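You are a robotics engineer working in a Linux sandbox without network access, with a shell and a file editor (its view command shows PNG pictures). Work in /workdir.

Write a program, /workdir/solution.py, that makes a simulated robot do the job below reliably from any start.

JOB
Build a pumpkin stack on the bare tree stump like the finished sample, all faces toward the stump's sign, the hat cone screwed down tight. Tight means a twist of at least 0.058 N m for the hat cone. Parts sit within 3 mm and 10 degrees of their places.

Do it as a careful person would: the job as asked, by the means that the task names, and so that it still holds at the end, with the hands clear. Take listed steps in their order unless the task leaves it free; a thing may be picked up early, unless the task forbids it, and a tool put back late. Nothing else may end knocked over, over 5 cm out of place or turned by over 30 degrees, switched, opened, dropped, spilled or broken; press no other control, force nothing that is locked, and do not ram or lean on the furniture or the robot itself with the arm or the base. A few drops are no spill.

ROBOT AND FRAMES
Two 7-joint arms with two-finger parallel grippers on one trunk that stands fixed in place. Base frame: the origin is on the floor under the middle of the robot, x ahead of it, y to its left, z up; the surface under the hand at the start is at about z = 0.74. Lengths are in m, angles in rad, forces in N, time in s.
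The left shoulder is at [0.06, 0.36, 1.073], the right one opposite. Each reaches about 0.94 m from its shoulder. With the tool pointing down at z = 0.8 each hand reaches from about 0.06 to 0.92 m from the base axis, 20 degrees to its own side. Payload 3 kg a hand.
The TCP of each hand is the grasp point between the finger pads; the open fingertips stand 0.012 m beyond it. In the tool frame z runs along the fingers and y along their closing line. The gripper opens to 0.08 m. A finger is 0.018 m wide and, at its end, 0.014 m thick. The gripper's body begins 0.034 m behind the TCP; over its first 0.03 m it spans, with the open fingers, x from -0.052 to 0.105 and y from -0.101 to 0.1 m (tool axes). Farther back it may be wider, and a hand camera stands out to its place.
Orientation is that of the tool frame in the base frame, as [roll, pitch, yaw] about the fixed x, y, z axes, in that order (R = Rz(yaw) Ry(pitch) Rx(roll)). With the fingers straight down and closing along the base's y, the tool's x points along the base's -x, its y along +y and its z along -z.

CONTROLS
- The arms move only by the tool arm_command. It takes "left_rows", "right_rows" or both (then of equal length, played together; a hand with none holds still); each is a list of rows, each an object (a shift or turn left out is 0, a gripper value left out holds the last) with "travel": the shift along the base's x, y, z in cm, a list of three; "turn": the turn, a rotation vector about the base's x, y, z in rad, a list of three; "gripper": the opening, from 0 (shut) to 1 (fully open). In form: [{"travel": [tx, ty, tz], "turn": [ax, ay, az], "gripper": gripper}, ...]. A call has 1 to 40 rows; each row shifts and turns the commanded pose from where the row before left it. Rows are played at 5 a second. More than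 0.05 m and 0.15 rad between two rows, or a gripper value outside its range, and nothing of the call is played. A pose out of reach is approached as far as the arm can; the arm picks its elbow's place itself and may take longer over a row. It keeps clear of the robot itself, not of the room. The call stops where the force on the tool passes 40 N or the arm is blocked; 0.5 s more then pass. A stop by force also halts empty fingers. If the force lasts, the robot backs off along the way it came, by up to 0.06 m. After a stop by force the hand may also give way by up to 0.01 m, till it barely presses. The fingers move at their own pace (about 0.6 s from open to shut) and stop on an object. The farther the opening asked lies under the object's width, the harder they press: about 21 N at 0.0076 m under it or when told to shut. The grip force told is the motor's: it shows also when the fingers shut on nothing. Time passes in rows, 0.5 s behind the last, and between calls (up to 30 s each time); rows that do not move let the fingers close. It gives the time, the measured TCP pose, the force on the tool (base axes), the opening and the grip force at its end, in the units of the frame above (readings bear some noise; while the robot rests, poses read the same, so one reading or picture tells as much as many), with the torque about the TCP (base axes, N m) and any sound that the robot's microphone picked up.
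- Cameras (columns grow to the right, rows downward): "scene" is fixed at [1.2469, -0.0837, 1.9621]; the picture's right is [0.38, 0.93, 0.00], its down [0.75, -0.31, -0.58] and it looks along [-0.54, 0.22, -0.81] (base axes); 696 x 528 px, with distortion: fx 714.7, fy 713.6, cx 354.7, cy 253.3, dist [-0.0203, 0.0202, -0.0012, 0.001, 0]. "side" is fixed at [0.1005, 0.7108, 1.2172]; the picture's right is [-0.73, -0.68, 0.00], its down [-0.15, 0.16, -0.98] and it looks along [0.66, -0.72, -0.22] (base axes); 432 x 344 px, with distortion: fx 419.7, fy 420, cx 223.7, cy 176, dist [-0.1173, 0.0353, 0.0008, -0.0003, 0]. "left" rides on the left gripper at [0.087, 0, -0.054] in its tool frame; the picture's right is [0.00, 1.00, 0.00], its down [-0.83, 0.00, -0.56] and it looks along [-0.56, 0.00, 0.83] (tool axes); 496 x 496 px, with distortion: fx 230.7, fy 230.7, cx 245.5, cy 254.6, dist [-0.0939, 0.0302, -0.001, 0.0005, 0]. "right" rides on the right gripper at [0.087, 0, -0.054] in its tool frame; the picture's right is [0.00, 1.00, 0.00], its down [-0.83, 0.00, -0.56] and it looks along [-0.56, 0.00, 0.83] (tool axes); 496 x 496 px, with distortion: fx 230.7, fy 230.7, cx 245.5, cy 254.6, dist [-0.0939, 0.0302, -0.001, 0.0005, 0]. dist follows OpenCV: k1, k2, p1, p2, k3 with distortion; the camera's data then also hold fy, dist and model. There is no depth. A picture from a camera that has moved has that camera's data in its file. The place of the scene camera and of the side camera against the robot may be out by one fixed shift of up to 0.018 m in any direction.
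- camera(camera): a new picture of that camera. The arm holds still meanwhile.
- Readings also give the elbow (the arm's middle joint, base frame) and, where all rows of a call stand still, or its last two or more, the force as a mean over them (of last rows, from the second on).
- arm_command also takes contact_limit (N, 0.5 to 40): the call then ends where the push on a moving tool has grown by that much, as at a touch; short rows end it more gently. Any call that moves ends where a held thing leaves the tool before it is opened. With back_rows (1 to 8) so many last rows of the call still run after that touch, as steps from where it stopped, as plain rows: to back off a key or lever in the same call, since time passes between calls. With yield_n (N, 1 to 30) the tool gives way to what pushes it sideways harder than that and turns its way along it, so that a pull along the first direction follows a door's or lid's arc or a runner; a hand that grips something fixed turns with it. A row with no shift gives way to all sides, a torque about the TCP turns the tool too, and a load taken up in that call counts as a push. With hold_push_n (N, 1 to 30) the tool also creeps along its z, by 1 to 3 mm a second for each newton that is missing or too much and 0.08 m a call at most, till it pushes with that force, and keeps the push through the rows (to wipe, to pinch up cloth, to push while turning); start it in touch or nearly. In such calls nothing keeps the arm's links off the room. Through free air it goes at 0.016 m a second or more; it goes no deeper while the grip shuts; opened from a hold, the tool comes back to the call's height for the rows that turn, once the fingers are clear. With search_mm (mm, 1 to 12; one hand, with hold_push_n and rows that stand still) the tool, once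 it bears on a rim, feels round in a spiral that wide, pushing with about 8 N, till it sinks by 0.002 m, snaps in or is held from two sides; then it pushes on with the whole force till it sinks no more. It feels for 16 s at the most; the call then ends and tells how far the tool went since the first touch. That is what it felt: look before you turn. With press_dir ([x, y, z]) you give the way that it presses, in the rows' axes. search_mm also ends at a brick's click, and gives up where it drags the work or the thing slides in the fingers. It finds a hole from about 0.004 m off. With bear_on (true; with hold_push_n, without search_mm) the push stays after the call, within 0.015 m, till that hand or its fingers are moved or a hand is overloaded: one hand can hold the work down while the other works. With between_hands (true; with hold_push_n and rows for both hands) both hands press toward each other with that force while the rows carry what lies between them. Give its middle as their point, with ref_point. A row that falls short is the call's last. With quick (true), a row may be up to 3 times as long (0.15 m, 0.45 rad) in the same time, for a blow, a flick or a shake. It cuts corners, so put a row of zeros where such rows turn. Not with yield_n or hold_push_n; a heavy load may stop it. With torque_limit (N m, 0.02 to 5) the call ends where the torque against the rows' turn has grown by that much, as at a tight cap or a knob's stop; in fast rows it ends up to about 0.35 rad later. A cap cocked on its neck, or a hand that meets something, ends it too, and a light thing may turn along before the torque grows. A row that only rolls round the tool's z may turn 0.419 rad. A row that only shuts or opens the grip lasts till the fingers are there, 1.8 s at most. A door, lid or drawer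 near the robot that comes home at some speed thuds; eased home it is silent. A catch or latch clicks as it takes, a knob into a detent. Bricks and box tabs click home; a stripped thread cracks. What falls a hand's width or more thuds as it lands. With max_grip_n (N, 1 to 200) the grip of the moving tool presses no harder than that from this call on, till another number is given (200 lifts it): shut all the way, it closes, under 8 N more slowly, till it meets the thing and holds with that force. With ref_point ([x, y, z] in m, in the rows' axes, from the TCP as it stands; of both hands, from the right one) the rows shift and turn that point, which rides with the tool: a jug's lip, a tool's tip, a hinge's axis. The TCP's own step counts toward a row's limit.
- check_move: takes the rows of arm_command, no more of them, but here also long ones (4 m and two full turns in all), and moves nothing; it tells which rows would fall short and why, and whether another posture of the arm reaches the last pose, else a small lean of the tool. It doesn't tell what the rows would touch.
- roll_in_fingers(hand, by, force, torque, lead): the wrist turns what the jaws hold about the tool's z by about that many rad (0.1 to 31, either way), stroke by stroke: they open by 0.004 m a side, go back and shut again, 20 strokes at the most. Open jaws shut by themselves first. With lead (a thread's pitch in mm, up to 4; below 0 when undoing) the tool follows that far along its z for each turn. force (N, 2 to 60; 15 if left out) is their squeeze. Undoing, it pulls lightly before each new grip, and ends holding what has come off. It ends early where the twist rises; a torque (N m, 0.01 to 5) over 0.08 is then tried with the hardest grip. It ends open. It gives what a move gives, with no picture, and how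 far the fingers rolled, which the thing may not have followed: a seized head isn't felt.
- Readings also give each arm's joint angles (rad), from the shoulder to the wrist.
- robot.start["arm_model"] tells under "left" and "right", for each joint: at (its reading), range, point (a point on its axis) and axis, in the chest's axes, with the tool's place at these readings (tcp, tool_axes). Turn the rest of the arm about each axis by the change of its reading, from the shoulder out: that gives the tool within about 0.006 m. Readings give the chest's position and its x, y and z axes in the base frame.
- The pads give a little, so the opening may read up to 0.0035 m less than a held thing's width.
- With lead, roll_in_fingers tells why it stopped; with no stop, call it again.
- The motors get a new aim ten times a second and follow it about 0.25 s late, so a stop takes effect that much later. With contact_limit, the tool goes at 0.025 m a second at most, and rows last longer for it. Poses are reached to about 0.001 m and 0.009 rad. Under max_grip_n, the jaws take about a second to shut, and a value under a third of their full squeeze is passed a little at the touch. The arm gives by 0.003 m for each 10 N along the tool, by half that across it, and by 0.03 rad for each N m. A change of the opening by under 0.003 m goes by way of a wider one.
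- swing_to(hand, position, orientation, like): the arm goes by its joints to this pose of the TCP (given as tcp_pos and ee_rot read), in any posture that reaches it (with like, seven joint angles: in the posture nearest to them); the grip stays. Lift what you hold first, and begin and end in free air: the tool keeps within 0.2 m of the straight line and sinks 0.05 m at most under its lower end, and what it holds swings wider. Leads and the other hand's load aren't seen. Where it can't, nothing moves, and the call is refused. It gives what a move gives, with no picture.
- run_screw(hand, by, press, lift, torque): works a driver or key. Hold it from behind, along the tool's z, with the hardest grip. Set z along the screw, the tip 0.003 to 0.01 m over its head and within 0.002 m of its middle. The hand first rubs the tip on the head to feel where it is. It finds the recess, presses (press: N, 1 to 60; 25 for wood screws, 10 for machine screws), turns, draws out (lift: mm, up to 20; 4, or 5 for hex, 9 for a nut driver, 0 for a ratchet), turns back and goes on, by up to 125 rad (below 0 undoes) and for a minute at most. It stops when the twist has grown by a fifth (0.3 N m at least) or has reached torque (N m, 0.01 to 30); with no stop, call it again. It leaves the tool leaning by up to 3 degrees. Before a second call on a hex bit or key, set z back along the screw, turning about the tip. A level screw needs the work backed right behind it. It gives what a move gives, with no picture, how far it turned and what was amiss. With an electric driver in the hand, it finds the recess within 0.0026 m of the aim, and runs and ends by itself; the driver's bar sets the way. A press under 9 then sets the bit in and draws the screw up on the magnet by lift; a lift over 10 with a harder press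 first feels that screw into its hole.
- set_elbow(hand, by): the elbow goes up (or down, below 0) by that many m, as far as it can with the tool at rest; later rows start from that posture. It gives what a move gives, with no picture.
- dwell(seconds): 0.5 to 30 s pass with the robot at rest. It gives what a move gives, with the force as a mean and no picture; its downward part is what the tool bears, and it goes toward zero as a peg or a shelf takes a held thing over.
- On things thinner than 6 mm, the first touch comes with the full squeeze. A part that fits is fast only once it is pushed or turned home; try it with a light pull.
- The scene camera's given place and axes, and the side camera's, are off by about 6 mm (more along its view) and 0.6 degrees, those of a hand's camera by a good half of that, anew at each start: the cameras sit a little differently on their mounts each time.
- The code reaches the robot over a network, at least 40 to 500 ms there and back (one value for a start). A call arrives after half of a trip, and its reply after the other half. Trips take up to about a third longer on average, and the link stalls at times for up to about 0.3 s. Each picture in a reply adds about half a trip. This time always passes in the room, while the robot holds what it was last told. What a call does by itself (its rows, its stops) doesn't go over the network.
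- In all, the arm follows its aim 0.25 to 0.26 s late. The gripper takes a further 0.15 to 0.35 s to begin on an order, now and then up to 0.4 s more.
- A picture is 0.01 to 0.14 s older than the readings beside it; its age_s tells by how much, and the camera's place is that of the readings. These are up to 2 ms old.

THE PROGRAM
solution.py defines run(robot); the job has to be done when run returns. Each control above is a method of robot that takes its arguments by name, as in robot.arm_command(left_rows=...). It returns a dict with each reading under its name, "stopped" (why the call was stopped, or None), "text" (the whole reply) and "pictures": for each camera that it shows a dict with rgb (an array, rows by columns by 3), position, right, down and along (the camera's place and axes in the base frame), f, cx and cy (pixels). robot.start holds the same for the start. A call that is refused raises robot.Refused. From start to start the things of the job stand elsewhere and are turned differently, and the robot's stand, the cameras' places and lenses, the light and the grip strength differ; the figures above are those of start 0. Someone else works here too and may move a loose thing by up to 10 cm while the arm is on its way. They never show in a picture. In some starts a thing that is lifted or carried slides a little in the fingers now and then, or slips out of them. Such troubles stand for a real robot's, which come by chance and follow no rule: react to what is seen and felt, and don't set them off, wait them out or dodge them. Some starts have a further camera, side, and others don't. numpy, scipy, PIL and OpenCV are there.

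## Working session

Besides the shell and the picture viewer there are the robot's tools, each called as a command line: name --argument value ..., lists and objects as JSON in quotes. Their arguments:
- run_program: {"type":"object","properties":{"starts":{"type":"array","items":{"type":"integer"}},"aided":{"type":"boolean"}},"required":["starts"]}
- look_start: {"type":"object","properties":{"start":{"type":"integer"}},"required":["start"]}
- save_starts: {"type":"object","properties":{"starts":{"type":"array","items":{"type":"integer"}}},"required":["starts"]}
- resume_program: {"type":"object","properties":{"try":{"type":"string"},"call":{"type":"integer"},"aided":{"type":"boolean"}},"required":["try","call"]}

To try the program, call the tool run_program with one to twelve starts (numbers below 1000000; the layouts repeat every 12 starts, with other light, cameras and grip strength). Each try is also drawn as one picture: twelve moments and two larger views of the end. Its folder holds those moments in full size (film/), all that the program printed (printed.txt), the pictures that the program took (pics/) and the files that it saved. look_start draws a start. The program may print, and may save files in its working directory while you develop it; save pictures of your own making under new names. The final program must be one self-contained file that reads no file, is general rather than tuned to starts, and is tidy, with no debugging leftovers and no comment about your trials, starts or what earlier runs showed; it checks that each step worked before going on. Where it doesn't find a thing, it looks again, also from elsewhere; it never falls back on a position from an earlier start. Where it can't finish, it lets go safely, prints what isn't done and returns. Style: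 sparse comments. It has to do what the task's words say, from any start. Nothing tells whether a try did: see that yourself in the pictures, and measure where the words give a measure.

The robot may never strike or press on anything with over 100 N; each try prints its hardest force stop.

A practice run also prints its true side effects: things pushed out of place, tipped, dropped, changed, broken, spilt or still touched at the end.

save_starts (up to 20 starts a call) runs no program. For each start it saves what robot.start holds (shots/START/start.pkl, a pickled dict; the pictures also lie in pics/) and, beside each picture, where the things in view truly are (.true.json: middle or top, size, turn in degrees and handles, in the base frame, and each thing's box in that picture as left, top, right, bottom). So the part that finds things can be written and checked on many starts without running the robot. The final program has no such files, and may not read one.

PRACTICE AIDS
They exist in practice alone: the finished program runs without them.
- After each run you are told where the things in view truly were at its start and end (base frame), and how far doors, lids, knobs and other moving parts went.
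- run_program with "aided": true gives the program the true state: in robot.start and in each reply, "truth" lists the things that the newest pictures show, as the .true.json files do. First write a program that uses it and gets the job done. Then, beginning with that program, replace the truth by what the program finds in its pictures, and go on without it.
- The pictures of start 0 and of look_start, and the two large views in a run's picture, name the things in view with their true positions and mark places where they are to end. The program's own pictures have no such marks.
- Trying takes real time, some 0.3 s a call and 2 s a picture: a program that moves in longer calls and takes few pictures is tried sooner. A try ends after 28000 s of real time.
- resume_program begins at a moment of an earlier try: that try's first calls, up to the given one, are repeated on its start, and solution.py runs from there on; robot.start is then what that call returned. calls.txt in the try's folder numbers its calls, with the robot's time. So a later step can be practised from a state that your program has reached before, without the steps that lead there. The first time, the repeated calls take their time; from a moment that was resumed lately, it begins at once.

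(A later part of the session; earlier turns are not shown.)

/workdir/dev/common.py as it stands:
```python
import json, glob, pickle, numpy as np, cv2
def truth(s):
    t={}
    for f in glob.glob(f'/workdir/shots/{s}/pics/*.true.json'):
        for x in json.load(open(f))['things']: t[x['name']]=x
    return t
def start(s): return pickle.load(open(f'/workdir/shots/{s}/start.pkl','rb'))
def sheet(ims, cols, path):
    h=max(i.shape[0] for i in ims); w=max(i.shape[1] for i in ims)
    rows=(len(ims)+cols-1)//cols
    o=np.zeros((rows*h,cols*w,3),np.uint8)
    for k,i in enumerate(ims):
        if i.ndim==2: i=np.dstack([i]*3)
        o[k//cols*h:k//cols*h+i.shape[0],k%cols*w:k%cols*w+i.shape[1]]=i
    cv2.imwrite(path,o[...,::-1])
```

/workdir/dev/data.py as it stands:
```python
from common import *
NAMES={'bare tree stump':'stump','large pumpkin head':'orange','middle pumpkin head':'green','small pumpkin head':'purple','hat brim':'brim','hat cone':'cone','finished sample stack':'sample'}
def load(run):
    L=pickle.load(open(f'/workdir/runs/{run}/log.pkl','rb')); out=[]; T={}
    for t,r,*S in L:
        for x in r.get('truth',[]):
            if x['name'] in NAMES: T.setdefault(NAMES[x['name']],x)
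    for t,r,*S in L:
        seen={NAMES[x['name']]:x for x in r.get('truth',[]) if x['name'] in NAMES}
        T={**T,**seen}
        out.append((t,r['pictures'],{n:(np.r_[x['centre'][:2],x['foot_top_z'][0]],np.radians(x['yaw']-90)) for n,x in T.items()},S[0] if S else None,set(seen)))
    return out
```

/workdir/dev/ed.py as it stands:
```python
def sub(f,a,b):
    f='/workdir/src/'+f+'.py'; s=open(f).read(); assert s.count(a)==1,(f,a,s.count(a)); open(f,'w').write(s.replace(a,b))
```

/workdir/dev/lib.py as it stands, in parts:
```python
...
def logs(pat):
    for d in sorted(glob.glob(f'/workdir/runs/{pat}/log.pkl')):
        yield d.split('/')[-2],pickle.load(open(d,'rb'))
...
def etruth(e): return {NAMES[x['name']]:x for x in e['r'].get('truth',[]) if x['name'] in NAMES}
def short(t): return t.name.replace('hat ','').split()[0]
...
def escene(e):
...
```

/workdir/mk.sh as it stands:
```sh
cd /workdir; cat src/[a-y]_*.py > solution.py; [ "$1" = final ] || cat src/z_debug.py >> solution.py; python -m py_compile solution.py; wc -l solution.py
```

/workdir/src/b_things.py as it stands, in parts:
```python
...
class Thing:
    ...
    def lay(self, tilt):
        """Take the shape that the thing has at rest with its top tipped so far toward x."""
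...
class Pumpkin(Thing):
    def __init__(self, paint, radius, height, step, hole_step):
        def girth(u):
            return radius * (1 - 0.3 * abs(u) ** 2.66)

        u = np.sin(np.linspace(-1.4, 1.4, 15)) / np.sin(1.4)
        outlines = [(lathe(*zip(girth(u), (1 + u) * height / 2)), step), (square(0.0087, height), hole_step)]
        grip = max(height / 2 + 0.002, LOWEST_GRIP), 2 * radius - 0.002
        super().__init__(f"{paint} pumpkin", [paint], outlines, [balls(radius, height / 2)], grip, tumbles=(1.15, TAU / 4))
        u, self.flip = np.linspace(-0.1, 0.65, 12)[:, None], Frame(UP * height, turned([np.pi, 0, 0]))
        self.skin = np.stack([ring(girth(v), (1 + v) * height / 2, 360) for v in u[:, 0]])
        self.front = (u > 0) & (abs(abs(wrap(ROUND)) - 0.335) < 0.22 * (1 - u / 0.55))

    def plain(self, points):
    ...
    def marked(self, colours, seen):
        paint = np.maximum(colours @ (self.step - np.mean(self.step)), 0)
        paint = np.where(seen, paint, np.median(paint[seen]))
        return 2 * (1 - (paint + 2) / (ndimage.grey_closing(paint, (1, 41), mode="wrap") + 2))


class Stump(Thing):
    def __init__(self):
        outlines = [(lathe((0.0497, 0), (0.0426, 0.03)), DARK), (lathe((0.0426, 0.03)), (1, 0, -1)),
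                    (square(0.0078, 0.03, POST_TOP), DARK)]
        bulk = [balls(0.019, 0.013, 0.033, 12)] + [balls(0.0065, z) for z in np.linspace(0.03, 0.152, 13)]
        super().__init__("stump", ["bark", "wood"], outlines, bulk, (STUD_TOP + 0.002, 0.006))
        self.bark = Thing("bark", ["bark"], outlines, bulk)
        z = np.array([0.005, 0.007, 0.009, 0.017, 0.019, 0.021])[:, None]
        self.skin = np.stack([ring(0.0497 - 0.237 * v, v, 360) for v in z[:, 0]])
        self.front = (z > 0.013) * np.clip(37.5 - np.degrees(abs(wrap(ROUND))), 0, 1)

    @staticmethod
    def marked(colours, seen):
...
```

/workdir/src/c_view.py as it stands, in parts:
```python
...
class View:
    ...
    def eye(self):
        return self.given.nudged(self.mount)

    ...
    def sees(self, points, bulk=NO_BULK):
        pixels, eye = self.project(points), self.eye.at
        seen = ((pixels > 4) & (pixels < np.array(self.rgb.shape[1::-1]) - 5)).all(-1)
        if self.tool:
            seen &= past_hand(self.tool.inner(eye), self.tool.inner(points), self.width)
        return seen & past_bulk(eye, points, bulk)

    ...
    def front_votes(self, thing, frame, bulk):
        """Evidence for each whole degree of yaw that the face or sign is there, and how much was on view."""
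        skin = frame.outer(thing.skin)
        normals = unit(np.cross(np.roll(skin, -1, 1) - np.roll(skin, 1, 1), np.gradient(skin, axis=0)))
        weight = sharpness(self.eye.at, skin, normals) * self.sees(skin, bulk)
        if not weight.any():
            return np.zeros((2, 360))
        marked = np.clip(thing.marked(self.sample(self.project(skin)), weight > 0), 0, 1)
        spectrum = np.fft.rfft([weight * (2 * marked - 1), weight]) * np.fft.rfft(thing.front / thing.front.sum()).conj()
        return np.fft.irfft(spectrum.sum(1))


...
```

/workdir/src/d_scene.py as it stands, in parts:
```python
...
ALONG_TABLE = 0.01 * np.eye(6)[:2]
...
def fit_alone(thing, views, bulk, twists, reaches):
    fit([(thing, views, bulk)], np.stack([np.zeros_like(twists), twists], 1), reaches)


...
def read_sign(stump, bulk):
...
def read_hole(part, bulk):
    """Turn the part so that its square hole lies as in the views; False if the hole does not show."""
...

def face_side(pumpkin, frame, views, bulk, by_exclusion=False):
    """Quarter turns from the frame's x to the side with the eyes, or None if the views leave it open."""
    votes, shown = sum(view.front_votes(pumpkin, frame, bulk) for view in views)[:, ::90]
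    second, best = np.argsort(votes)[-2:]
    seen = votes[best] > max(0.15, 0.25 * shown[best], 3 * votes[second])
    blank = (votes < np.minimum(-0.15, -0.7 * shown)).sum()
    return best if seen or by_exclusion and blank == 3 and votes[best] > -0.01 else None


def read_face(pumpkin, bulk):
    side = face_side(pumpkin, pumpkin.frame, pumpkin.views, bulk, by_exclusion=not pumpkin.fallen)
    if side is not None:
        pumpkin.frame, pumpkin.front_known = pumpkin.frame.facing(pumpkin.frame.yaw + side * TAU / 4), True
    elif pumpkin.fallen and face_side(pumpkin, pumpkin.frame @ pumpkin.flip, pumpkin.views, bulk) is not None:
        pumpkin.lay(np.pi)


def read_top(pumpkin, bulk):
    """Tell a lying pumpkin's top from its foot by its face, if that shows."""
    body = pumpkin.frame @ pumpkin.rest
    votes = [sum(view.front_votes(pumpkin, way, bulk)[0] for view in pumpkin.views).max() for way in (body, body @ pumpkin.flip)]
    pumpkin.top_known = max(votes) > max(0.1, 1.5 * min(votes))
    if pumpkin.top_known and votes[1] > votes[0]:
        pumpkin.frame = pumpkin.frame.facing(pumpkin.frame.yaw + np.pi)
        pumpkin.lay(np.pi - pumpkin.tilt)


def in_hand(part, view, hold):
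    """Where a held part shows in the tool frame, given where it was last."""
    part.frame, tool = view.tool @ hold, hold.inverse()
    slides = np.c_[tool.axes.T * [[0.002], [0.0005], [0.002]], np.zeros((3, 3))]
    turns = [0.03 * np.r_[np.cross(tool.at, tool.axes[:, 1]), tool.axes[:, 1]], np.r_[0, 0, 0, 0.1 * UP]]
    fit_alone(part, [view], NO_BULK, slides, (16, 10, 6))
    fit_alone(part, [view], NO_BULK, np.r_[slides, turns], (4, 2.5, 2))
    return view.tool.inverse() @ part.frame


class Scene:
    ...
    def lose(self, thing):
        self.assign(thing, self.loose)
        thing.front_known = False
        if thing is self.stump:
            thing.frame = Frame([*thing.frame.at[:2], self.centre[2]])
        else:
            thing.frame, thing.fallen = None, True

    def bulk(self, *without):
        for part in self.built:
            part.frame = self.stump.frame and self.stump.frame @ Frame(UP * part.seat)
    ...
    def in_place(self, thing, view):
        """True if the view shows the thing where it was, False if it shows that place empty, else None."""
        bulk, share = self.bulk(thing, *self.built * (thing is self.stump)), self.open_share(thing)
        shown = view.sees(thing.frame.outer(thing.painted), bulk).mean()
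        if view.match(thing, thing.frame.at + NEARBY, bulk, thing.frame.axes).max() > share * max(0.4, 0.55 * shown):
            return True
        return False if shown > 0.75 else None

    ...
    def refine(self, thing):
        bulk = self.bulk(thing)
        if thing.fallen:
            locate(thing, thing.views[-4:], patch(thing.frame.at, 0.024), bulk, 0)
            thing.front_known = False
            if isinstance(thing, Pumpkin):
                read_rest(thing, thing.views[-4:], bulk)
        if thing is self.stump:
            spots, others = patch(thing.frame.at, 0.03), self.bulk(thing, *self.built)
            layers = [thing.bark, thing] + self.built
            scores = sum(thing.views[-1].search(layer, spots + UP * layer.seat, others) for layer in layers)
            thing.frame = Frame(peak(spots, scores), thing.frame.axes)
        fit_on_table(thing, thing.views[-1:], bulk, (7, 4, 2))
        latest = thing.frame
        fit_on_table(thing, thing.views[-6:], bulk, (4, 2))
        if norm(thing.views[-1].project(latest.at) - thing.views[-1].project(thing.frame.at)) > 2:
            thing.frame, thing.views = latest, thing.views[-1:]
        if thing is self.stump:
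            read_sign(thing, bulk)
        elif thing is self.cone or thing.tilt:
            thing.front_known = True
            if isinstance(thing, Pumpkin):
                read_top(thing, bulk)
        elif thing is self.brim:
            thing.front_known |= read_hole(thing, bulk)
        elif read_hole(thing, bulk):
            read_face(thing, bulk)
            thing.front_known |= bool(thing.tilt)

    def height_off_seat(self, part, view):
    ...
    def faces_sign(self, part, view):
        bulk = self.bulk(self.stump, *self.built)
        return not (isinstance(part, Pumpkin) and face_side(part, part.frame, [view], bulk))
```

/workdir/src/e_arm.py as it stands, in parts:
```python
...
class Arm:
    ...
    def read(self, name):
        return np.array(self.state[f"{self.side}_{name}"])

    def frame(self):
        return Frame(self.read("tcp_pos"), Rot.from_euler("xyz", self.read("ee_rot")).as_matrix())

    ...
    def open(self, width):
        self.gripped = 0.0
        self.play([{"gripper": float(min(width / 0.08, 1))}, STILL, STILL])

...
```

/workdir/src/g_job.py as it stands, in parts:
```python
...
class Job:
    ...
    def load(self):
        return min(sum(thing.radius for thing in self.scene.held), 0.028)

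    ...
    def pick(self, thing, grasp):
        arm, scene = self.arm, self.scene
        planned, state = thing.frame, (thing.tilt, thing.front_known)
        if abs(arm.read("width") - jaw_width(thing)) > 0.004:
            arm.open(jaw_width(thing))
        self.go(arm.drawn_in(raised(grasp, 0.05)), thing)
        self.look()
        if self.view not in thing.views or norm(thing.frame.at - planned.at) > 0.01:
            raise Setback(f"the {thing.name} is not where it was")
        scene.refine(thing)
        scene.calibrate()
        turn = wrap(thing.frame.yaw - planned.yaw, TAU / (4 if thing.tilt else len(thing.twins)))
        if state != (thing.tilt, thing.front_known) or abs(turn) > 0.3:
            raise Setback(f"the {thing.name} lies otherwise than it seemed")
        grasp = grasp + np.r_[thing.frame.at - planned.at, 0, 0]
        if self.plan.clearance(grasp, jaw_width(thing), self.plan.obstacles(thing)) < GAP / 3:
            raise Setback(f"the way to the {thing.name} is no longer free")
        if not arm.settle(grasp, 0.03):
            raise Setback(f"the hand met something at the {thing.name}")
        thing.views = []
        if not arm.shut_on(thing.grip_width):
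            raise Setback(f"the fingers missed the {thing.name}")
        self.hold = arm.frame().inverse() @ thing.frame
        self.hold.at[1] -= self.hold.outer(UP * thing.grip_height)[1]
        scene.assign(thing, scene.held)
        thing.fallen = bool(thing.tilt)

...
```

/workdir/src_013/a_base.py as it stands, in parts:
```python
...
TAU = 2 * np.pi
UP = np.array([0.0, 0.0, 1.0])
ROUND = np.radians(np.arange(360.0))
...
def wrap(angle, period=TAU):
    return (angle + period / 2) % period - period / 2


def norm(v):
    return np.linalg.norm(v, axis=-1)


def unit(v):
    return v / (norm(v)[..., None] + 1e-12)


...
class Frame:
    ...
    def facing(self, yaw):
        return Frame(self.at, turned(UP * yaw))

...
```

```bash
cd /workdir/dev; cat > e1.py <<'E'
from ed import *
sub('b_things','np.linspace(-0.1, 0.65, 12)[:, None], Frame','np.linspace(-0.64, 0.64, 20)[:, None], Frame')
sub('b_things','''        self.front = (u > 0) & (abs(abs(wrap(ROUND)) - 0.335) < 0.22 * (1 - u / 0.55))
''','''        aside = abs(wrap(ROUND))
        eyes = (u > 0) & (abs(aside - 0.335) < 0.22 * (1 - u / 0.55))
        mouth = (u < 0.5 * aside**2 - 0.37) & (u > 2 * np.maximum(aside - 0.38, 0) - 0.62)
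        self.front = (eyes | mouth) / eyes.sum()
''')
sub('b_things','''        return 2 * (1 - (paint + 2) / (ndimage.grey_closing(paint, (1, 41), mode="wrap") + 2))''',
'''        halves = [ndimage.grey_closing(half, (1, width), mode="wrap") for half, width in zip(np.split(paint, 2), (71, 41))]
        return 2 * (1 - (paint + 2) / (np.concatenate(halves) + 2))''')
sub('b_things','''np.degrees(abs(wrap(ROUND))), 0, 1)
''','''np.degrees(abs(wrap(ROUND))), 0, 1)
        self.front /= self.front.sum()
''')
sub('c_view','np.fft.rfft(thing.front / thing.front.sum())','np.fft.rfft(thing.front)')
E
python e1.py; cat > t21.py <<'E'
from lib import *
import sys
R=[]
for pat in sys.argv[1:]:
  for name,L in logs(pat):
    for e in L:
        if 'frames' not in e or not e['frames']['sample'] or e['n']>300: continue
        T=etruth(e); sc,v,P=escene(e)
        for t in sc.parts[:3]:
            x=T.get(short(t))
            if t not in sc.loose or not x or 3<x['tilt']<177 or x['centre'][2]>0.91: continue
            fl=x['tilt']>90
            t.frame=Frame([*x['centre'][:2],e['level']]).facing(np.radians(x['yaw']+(90 if fl else -90)))
            if not sc.in_place(t,v): continue
            bulk=sc.bulk(t); fit_alone(t,[v],bulk,ALONG_TABLE,(4,2))
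            d=v.eye.at-t.frame.at-UP*t.height
            fr=[t.frame,t.frame@t.flip][::-1 if fl else 1]
            vs=np.concatenate([v.front_votes(t,f,bulk)[:,::90] for f in fr],1)
            R.append(dict(run=name,n=e['n'],k=short(t),fl=fl,dist=norm(d),steep=np.degrees(np.arccos(unit(d)[2])),vs=vs,key=(name,short(t),tuple(x['centre']),x['yaw'])))
pickle.dump(R,open('t21.pkl','wb'))
E
python t21.py '012*' '013*' '016*' '017*' '019*'; cat > t22.py <<'E'
from lib import *
R=pickle.load(open('t21.pkl','rb')); print(len(R),sum(r['fl'] for r in R))
def pr(r): print(r['run'],r['n'],r['k'],r['fl'],round(r['dist'],2),round(r['steep']),r['vs'][0].round(2),r['vs'][1].round(2))
print('false')
for r in sorted(R,key=lambda r:-r['vs'][0,1:].max())[:10]: pr(r)
print('missed')
for r in sorted(R,key=lambda r:r['vs'][0,0])[:6]: pr(r)
for k in ('orange','green','purple'):
  for fl in (0,1):
    a=np.array([r['vs'] for r in R if r['k']==k and r['fl']==fl and r['vs'][1,0]>.2])
    if len(a): print(k,fl,len(a),'true ratio',np.percentile(a[:,0,0]/a[:,1,0],[2,10,50]).round(2),'flip ratio',np.percentile(a[:,0,4]/a[:,1,4],[50,90,98]).round(2))
E
python t22.py
```

```text
1422 70
false
013_start40 77 purple False 0.13 48 [ 0.85 -0.   -0.   -0.    0.42 -0.04  0.   -0.03] [ 0.88  0.   -0.    0.    1.54  0.04 -0.    0.03]
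012_start28 48 purple False 0.42 46 [ 0.4  -0.02 -0.   -0.01  0.42 -0.03 -0.   -0.05] [0.43 0.02 0.   0.01 0.7  0.03 0.   0.05]
013_start45 93 purple False 0.13 45 [ 0.73 -0.   -0.   -0.    0.36 -0.03  0.   -0.02] [ 0.74  0.   -0.    0.    1.43  0.04 -0.    0.04]
012_start28 85 purple False 0.13 43 [ 0.67 -0.   -0.   -0.01  0.36 -0.07 -0.   -0.02] [ 0.67  0.    0.    0.01  1.36  0.07 -0.    0.02]
016_start0 110 purple False 0.2 56 [ 0.93  0.   -0.   -0.24  0.36 -0.42  0.    0.  ] [ 0.94  0.   -0.    0.25  1.43  0.46 -0.   -0.  ]
012_start33 88 purple False 0.13 44 [ 0.61 -0.    0.   -0.09  0.35 -0.23 -0.    0.  ] [ 0.62  0.   -0.    0.09  1.27  0.25 -0.   -0.  ]
019_start38 77 purple False 0.28 69 [ 0.44 -0.37  0.    0.    0.34 -0.    0.   -0.69] [ 0.45  0.54 -0.    0.    0.51  0.   -0.    0.74]
013_start47 94 purple False 0.15 42 [ 0.67 -0.01 -0.   -0.    0.34 -0.03 -0.   -0.06] [ 0.67  0.01 -0.    0.    1.36  0.03 -0.    0.06]
012_start25 24 purple False 0.4 51 [ 0.54 -0.04 -0.   -0.    0.32 -0.02 -0.   -0.08] [ 0.55  0.04 -0.    0.    0.81  0.02 -0.    0.08]
013_start40 40 purple False 0.41 46 [ 0.32 -0.01  0.   -0.02  0.31 -0.05  0.   -0.03] [ 0.44  0.01 -0.    0.02  0.71  0.05 -0.    0.03]
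missed
012_start34 20 orange False 0.44 54 [-0.12 -0.    0.   -0.02 -0.15 -0.04 -0.   -0.  ] [ 0.54  0.   -0.    0.02  0.78  0.04 -0.    0.  ]
012_start34 28 orange False 0.45 57 [-0.05 -0.47  0.   -0.   -0.14  0.    0.   -0.67] [ 0.12  0.5   0.    0.    0.22  0.   -0.    0.7 ]
013_start45 10 green False 0.38 50 [-0.05 -0.31  0.   -0.   -0.24  0.   -0.   -0.56] [0.2  0.33 0.   0.   0.4  0.   0.   0.57]
012_start33 10 green False 0.39 49 [-0.04 -0.24 -0.   -0.   -0.24  0.    0.   -0.5 ] [ 0.2   0.31  0.    0.    0.4  -0.   -0.    0.55]
012_start24 12 green False 0.3 66 [-0.02 -0.36 -0.   -0.   -0.08  0.    0.   -0.69] [ 0.06  0.55  0.   -0.    0.11 -0.   -0.    0.77]
012_start32 13 green False 0.17 60 [-0.01  0.   -0.   -1.05 -0.04 -1.58 -0.01  0.  ] [ 0.02 -0.    0.    1.42  0.07  1.85  0.02  0.  ]
orange 0 79 true ratio [0.07 0.34 0.71] flip ratio [-0.32 -0.2   0.04]
orange 1 25 true ratio [0.18 0.5  0.77] flip ratio [-0.21  0.08  0.52]
green 0 112 true ratio [-0.    0.21  0.59] flip ratio [-0.35 -0.2  -0.04]
purple 0 114 true ratio [0.44 0.86 0.98] flip ratio [0.19 0.37 0.45]
```

```bash
cd /workdir/dev; cat > e1.py <<'E'
from ed import *
sub('c_view','* self.sees(skin, bulk)\n','* self.sees(skin, bulk) * (normals[..., 2] > -0.02)\n')
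E
python e1.py; sed -i 's/vs=np.concatenate(\[v.front_votes(t,f,bulk)\[:,::90\] for f in fr\],1)/full=np.stack([v.front_votes(t,f,bulk) for f in fr],1); vs=full[...,::90].reshape(2,8)/; s/vs=vs,key/vs=vs,full=full,key/' t21.py; python t21.py '012*' '013*' '016*' '017*' '019*'; cat > t23.py <<'E'
from lib import *
R=pickle.load(open('t21.pkl','rb'))
for k in ('orange','green','purple'):
  for fl in (0,1):
    a=np.array([r['vs'] for r in R if r['k']==k and r['fl']==fl and r['vs'][1,0]>.2])
    if len(a): print(k,fl,len(a),'true ratio',np.percentile(a[:,0,0]/a[:,1,0],[2,10,50]).round(2),'flip ratio',np.percentile(a[:,0,4]/a[:,1,4],[50,90,98]).round(2))
acc={}
for r in R:
    acc[r['key']]=acc.get(r['key'],0)+r['full']
    for nm,f in (('one',r['full']),('acc',acc[r['key']])):
        q=(f[0]/(f[1]+.2)).max(1); r[nm]=q[0]-q[1]; r[nm+'s']=f[1,0,0]
for k in ('orange','green','purple'):
  for fl in (0,1):
   for nm in ('one','acc'):
    a=np.array([[r[nm],r[nm+'s']] for r in R if r['k']==k and r['fl']==fl])
    if len(a): print(k,fl,nm,'min',np.sort(a[:,0])[:4].round(2),'when shown',np.percentile(a[a[:,1]>.4,0],[0,10,50]).round(2))
E
python t23.py
```

```text
orange 0 75 true ratio [0.08 0.41 0.72] flip ratio [-0.32 -0.2   0.19]
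orange 1 24 true ratio [0.43 0.66 0.83] flip ratio [-0.29  0.18  0.54]
green 0 98 true ratio [-0.    0.25  0.63] flip ratio [-0.31 -0.19 -0.1 ]
purple 0 108 true ratio [0.8  0.9  0.99] flip ratio [0.24 0.39 0.56]
orange 0 one min [-0.1  -0.08 -0.05 -0.04] when shown [0.28 0.44 0.58]
orange 0 acc min [-0.1  -0.08 -0.06 -0.06] when shown [0.02 0.16 0.55]
orange 1 one min [-0.01 -0.   -0.   -0.  ] when shown [0.45 0.56 0.62]
orange 1 acc min [0.   0.03 0.03 0.03] when shown [0.4  0.55 0.8 ]
green 0 one min [-0.15 -0.14 -0.13 -0.13] when shown [0.15 0.26 0.56]
green 0 acc min [-0.21 -0.15 -0.14 -0.13] when shown [0.   0.3  0.51]
purple 0 one min [-0.26 -0.19 -0.19 -0.18] when shown [0.16 0.29 0.53]
purple 0 acc min [-0.12 -0.12 -0.12 -0.11] when shown [0.13 0.4  0.58]
```

```bash
cd /workdir/dev; cat > e1.py <<'E'
from ed import *
s=open('/workdir/src/d_scene.py').read()
a=s.index('def read_face'); b=s.index('def in_hand')
s=s[:a]+'''def read_face(pumpkin, bulk):
    side = face_side(pumpkin, pumpkin.views, bulk, by_exclusion=not pumpkin.fallen)
    if side is not None:
        pumpkin.frame, pumpkin.front_known = pumpkin.frame.facing(pumpkin.frame.yaw + side * TAU / 4), True


def read_top(pumpkin, bulk):
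    """Tell a fallen pumpkin's top from its foot by its face, if that shows."""
    body = pumpkin.frame @ pumpkin.rest
    ways = [sum(view.front_votes(pumpkin, way, bulk) for view in pumpkin.views) for way in (body, body @ pumpkin.flip)]
    as_laid, flipped = [(votes / (shown + 0.2)).max() for votes, shown in ways]
    pumpkin.top_known = abs(as_laid - flipped) > 0.27
    if pumpkin.top_known and flipped > as_laid:
        pumpkin.frame = pumpkin.frame.facing(pumpkin.frame.yaw + np.pi)
        pumpkin.lay(np.pi - pumpkin.tilt)


'''+s[b:]
open('/workdir/src/d_scene.py','w').write(s)
sub('d_scene','def face_side(pumpkin, frame, views,','def face_side(pumpkin, views,')
sub('d_scene',"from the frame's x to","from the pumpkin's x to")
sub('d_scene','sum(view.front_votes(pumpkin, frame, bulk) for view in views)','sum(view.front_votes(pumpkin, pumpkin.frame, bulk) for view in views)')
sub('d_scene','face_side(part, part.frame, [view]','face_side(part, [view]')
sub('d_scene','''        if thing is self.stump:
            read_sign(thing, bulk)
        elif thing is self.cone or thing.tilt:
            thing.front_known = True
            if isinstance(thing, Pumpkin):
                read_top(thing, bulk)
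''','''        if thing.fallen and isinstance(thing, Pumpkin):
            read_top(thing, bulk)
        if thing is self.stump:
            read_sign(thing, bulk)
        elif thing is self.cone or thing.tilt:
            thing.front_known = True
''')
sub('d_scene','''        elif read_hole(thing, bulk):
            read_face(thing, bulk)
            thing.front_known |= bool(thing.tilt)
''','''        elif read_hole(thing, bulk) and thing.top_known:
            read_face(thing, bulk)
''')
sub('g_job','thing.fallen = bool(thing.tilt)','thing.fallen = bool(thing.tilt) or not thing.top_known')
sub('g_job','thing.frame, (thing.tilt, thing.front_known)','thing.frame, (thing.tilt, thing.front_known, thing.top_known)')
sub('g_job','state != (thing.tilt, thing.front_known)','state != (thing.tilt, thing.front_known, thing.top_known)')
E
python e1.py; sed -i "s/for s,t,f in lib.TR.*/pass/" t17.py; python t17.py "[('019_start38',0,48,78),('019_start38',0,224,247),('017_start10',0,10,41),('017_start10',0,52,70),('017_start10',0,80,97)]+cases[:2]+cases[6:]" | cut -c1-90; cd ..; bash mk.sh
```

```text
019_start38 top (if rolled) 60.0
   56 v 1 tilt 0 180 yaw 0.0 err [-0.1 -0. ] False False {} 0 0.3s
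   58 v 2 tilt 0 180 yaw -28.0 err [-0.1  0.1] False False {} 0 0.3s
   60 v 3 tilt 0 180 yaw -27.0 err [-0.1  0.2] False False {} 0 0.5s
   62 v 4 tilt 0 180 yaw -26.0 err [-0.1  0.2] False False {} 0 0.6s
   64 v 5 tilt 0 180 yaw -26.0 err [-0.   0.1] False False {} 0 0.7s
   67 v 6 tilt 180 180 yaw 180.0 err [0.  0.2] True True {} 0 0.6s
   69 v 7 tilt 180 180 yaw 180.0 err [-0.   0.2] True True {} 0 0.5s
   71 v 8 tilt 180 180 yaw 180.0 err [0. 0.] True True {} 0 0.6s
   74 v 9 tilt 180 180 yaw 180.0 err [0. 0.] True True {} 0 0.6s
   77 v 10 tilt 180 180 yaw 180.0 err [0.2 0. ] True True {} 0 0.7s
019_start38 top (if rolled) -155.0
   233 v 1 tilt 0 180 yaw 0.0 err [0.4 0.1] False False {} 0 0.3s
   235 v 2 tilt 0 180 yaw 0.0 err [0.1 0. ] False False {} 0 0.3s
   237 v 3 tilt 0 180 yaw -27.0 err [ 0.1 -0. ] False False {} 0 0.4s
   239 v 4 tilt 0 180 yaw -26.0 err [ 0.1 -0. ] False False {} 0 0.6s
   241 v 5 tilt 0 180 yaw -26.0 err [0.1 0.1] False False {} 0 0.6s
   243 v 6 tilt 180 180 yaw 180.0 err [0.2 0.1] True True {} 0 0.6s
   246 v 7 tilt 180 180 yaw 180.0 err [0.2 0.1] True True {} 0 0.8s
017_start10 top (if rolled) 80.0
   11 v 1 tilt 180 180 yaw 180.0 err [1.1 1.3] True True {} 0 0.4s
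   13 v 2 tilt 180 180 yaw 180.0 err [1.  1.3] True True {} 0 0.3s
   15 v 3 tilt 180 180 yaw 180.0 err [0.9 1.4] True True {} 0 0.6s
   17 v 3 tilt 180 180 yaw 180.0 err [0.9 1.5] True True {} 0 0.6s
   19 v 3 tilt 180 180 yaw 180.0 err [0.9 1.4] True True {} 0 0.8s
   21 v 4 tilt 180 180 yaw 180.0 err [0.9 1. ] True True {} 0 0.6s
   23 v 5 tilt 180 180 yaw 180.0 err [0.9 1. ] True True {} 0 0.6s
   25 v 6 tilt 180 180 yaw 180.0 err [0.9 0.5] True True {} 0 0.6s
   27 v 7 tilt 180 180 yaw 180.0 err [0.5 0.2] True True {} 0 0.7s
   29 v 8 tilt 180 180 yaw 180.0 err [0.2 0.2] True True {} 0 0.6s
   31 v 9 tilt 180 180 yaw 180.0 err [-0.1  0.1] True True {} 0 0.7s
   34 v 10 tilt 180 180 yaw 180.0 err [-0.1  0.2] True True {} 0 0.7s
   37 v 11 tilt 180 180 yaw 180.0 err [0.  0.1] True True {} 0 0.8s
   40 v 12 tilt 180 180 yaw 180.0 err [-0.   0.3] True True {} 0 0.9s
017_start10 top (if rolled) 75.0
   54 v 1 tilt 90 114 yaw 87.0 err [ 0.3 -1.1] True False {} 0 0.3s
   56 v 2 tilt 66 114 yaw 77.0 err [-0.   0.2] True False {} 0 0.3s
   58 v 3 tilt 66 114 yaw 77.0 err [-0.2  0.3] True False {} 0 0.5s
   60 v 4 tilt 66 114 yaw 82.0 err [-0.3 -0. ] True False {} 0 0.7s
   62 v 5 tilt 66 114 yaw 82.0 err [-0.3 -0.1] True False {} 0 0.6s
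   65 v 6 tilt 66 114 yaw 82.0 err [-0.3 -0.1] True False {} 0 0.7s
   67 v 7 tilt 66 114 yaw 82.0 err [-0.3 -0.1] True False {} 0 0.7s
   69 v 8 tilt 66 114 yaw 82.0 err [-0.3 -0.2] True False {} 0 0.7s
017_start10 top (if rolled) 120.0
   83 v 1 tilt 0 0 yaw 0.0 err [0.4 0.1] False False {} 0 0.4s
   85 v 2 tilt 0 0 yaw 0.0 err [0.1 0.3] False False {} 0 0.4s
   87 v 3 tilt 0 0 yaw 38.0 err [-0.3  0.4] False False {} 0 0.5s
   89 v 4 tilt 0 0 yaw -52.0 err [-0.2  0.4] True True {} 0 0.7s
   91 v 5 tilt 0 0 yaw -51.0 err [0.  0.3] True True {} 0 0.7s
   93 v 6 tilt 0 0 yaw -51.0 err [0.1 0.3] True True {} 0 0.8s
   96 v 7 tilt 0 0 yaw -50.0 err [-0.   0.3] True True {} 0 0.8s
015_start2 top (if rolled) 160.0
   98 v 1 tilt 66 66 yaw 128.0 err [0.1 0.6] True False {} 0 0.5s
   100 v 2 tilt 66 66 yaw 138.0 err [0.1 0. ] True False {} 0 0.5s
   102 v 3 tilt 66 66 yaw 147.0 err [ 0.1 -0.7] True False {} 0 0.8s
   103 v 4 tilt 66 66 yaw 151.0 err [ 0.1 -0.8] True False {} 0 1.0s
   105 v 5 tilt 66 66 yaw 138.0 err [ 0.2 -0.7] True True {} 0 0.8s
   107 v 6 tilt 66 66 yaw 136.0 err [ 0.2 -0.5] True True {} 0 0.9s
015_start5 top (if rolled) 160.0
   107 v 1 tilt 66 66 yaw 152.0 err [-0.3 -0.5] True False {} 0 0.4s
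   109 v 2 tilt 66 66 yaw 152.0 err [-0.9 -0.5] True False {} 0 0.4s
   111 v 3 tilt 66 66 yaw 156.0 err [-0.7 -0.3] True False {} 0 0.6s
   112 v 4 tilt 66 66 yaw 156.0 err [-0.7 -0.3] True False {} 0 0.8s
   114 v 5 tilt 66 66 yaw 160.0 err [-0.6 -0.3] True True {} 0 0.6s
   117 v 6 tilt 66 66 yaw 156.0 err [-0.5 -0.4] True True {} 0 0.7s
013_start45 top (if rolled) -10.0
   30 v 1 tilt 0 0 yaw 0.0 err [-0.2 -0.3] False False {} 0 0.4s
   32 v 2 tilt 0 0 yaw -38.0 err [-0.8  0.2] False False {} 0 0.4s
   34 v 3 tilt 0 0 yaw 141.0 err [-0.7  0.3] True True {} 0 0.6s
   37 v 4 tilt 0 0 yaw 142.0 err [-0.6  0.3] True True {} 0 0.8s
   40 v 5 tilt 0 0 yaw 142.0 err [-0.7  0.5] True True {} 0 0.8s
012_start25 top (if rolled) -25.0
   22 v 1 tilt 0 0 yaw 0.0 err [ 0.3 -0.3] False False {} 0 0.4s
   24 v 2 tilt 0 0 yaw -21.0 err [ 0.1 -0.3] False True {} 0 0.4s
   26 v 3 tilt 0 0 yaw 159.0 err [ 0.  -0.3] True True {} 0 0.6s
   29 v 4 tilt 0 0 yaw 159.0 err [ 0.1 -0.2] True True {} 0 0.7s
   32 v 5 tilt 0 0 yaw 159.0 err [ 0.2 -0.1] True True {} 0 0.7s
012_start32 top (if rolled) -5.0
   22 v 1 tilt 0 0 yaw 0.0 err [-0.9 -0.6] False False {} 0 0.4s
   24 v 2 tilt 0 0 yaw -37.0 err [-0.9 -0.8] False False {} 0 0.3s
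   26 v 3 tilt 0 0 yaw -38.0 err [-0.8 -0.7] False False {} 0 0.5s
   28 v 4 tilt 0 0 yaw -37.0 err [-0.8 -0.7] False False {} 0 0.7s
   30 v 5 tilt 0 0 yaw -127.0 err [-0.8 -0.7] True True {} 0 0.7s
   33 v 6 tilt 0 0 yaw -127.0 err [-0.7 -0.8] True True {} 0 0.7s
1457 solution.py
```

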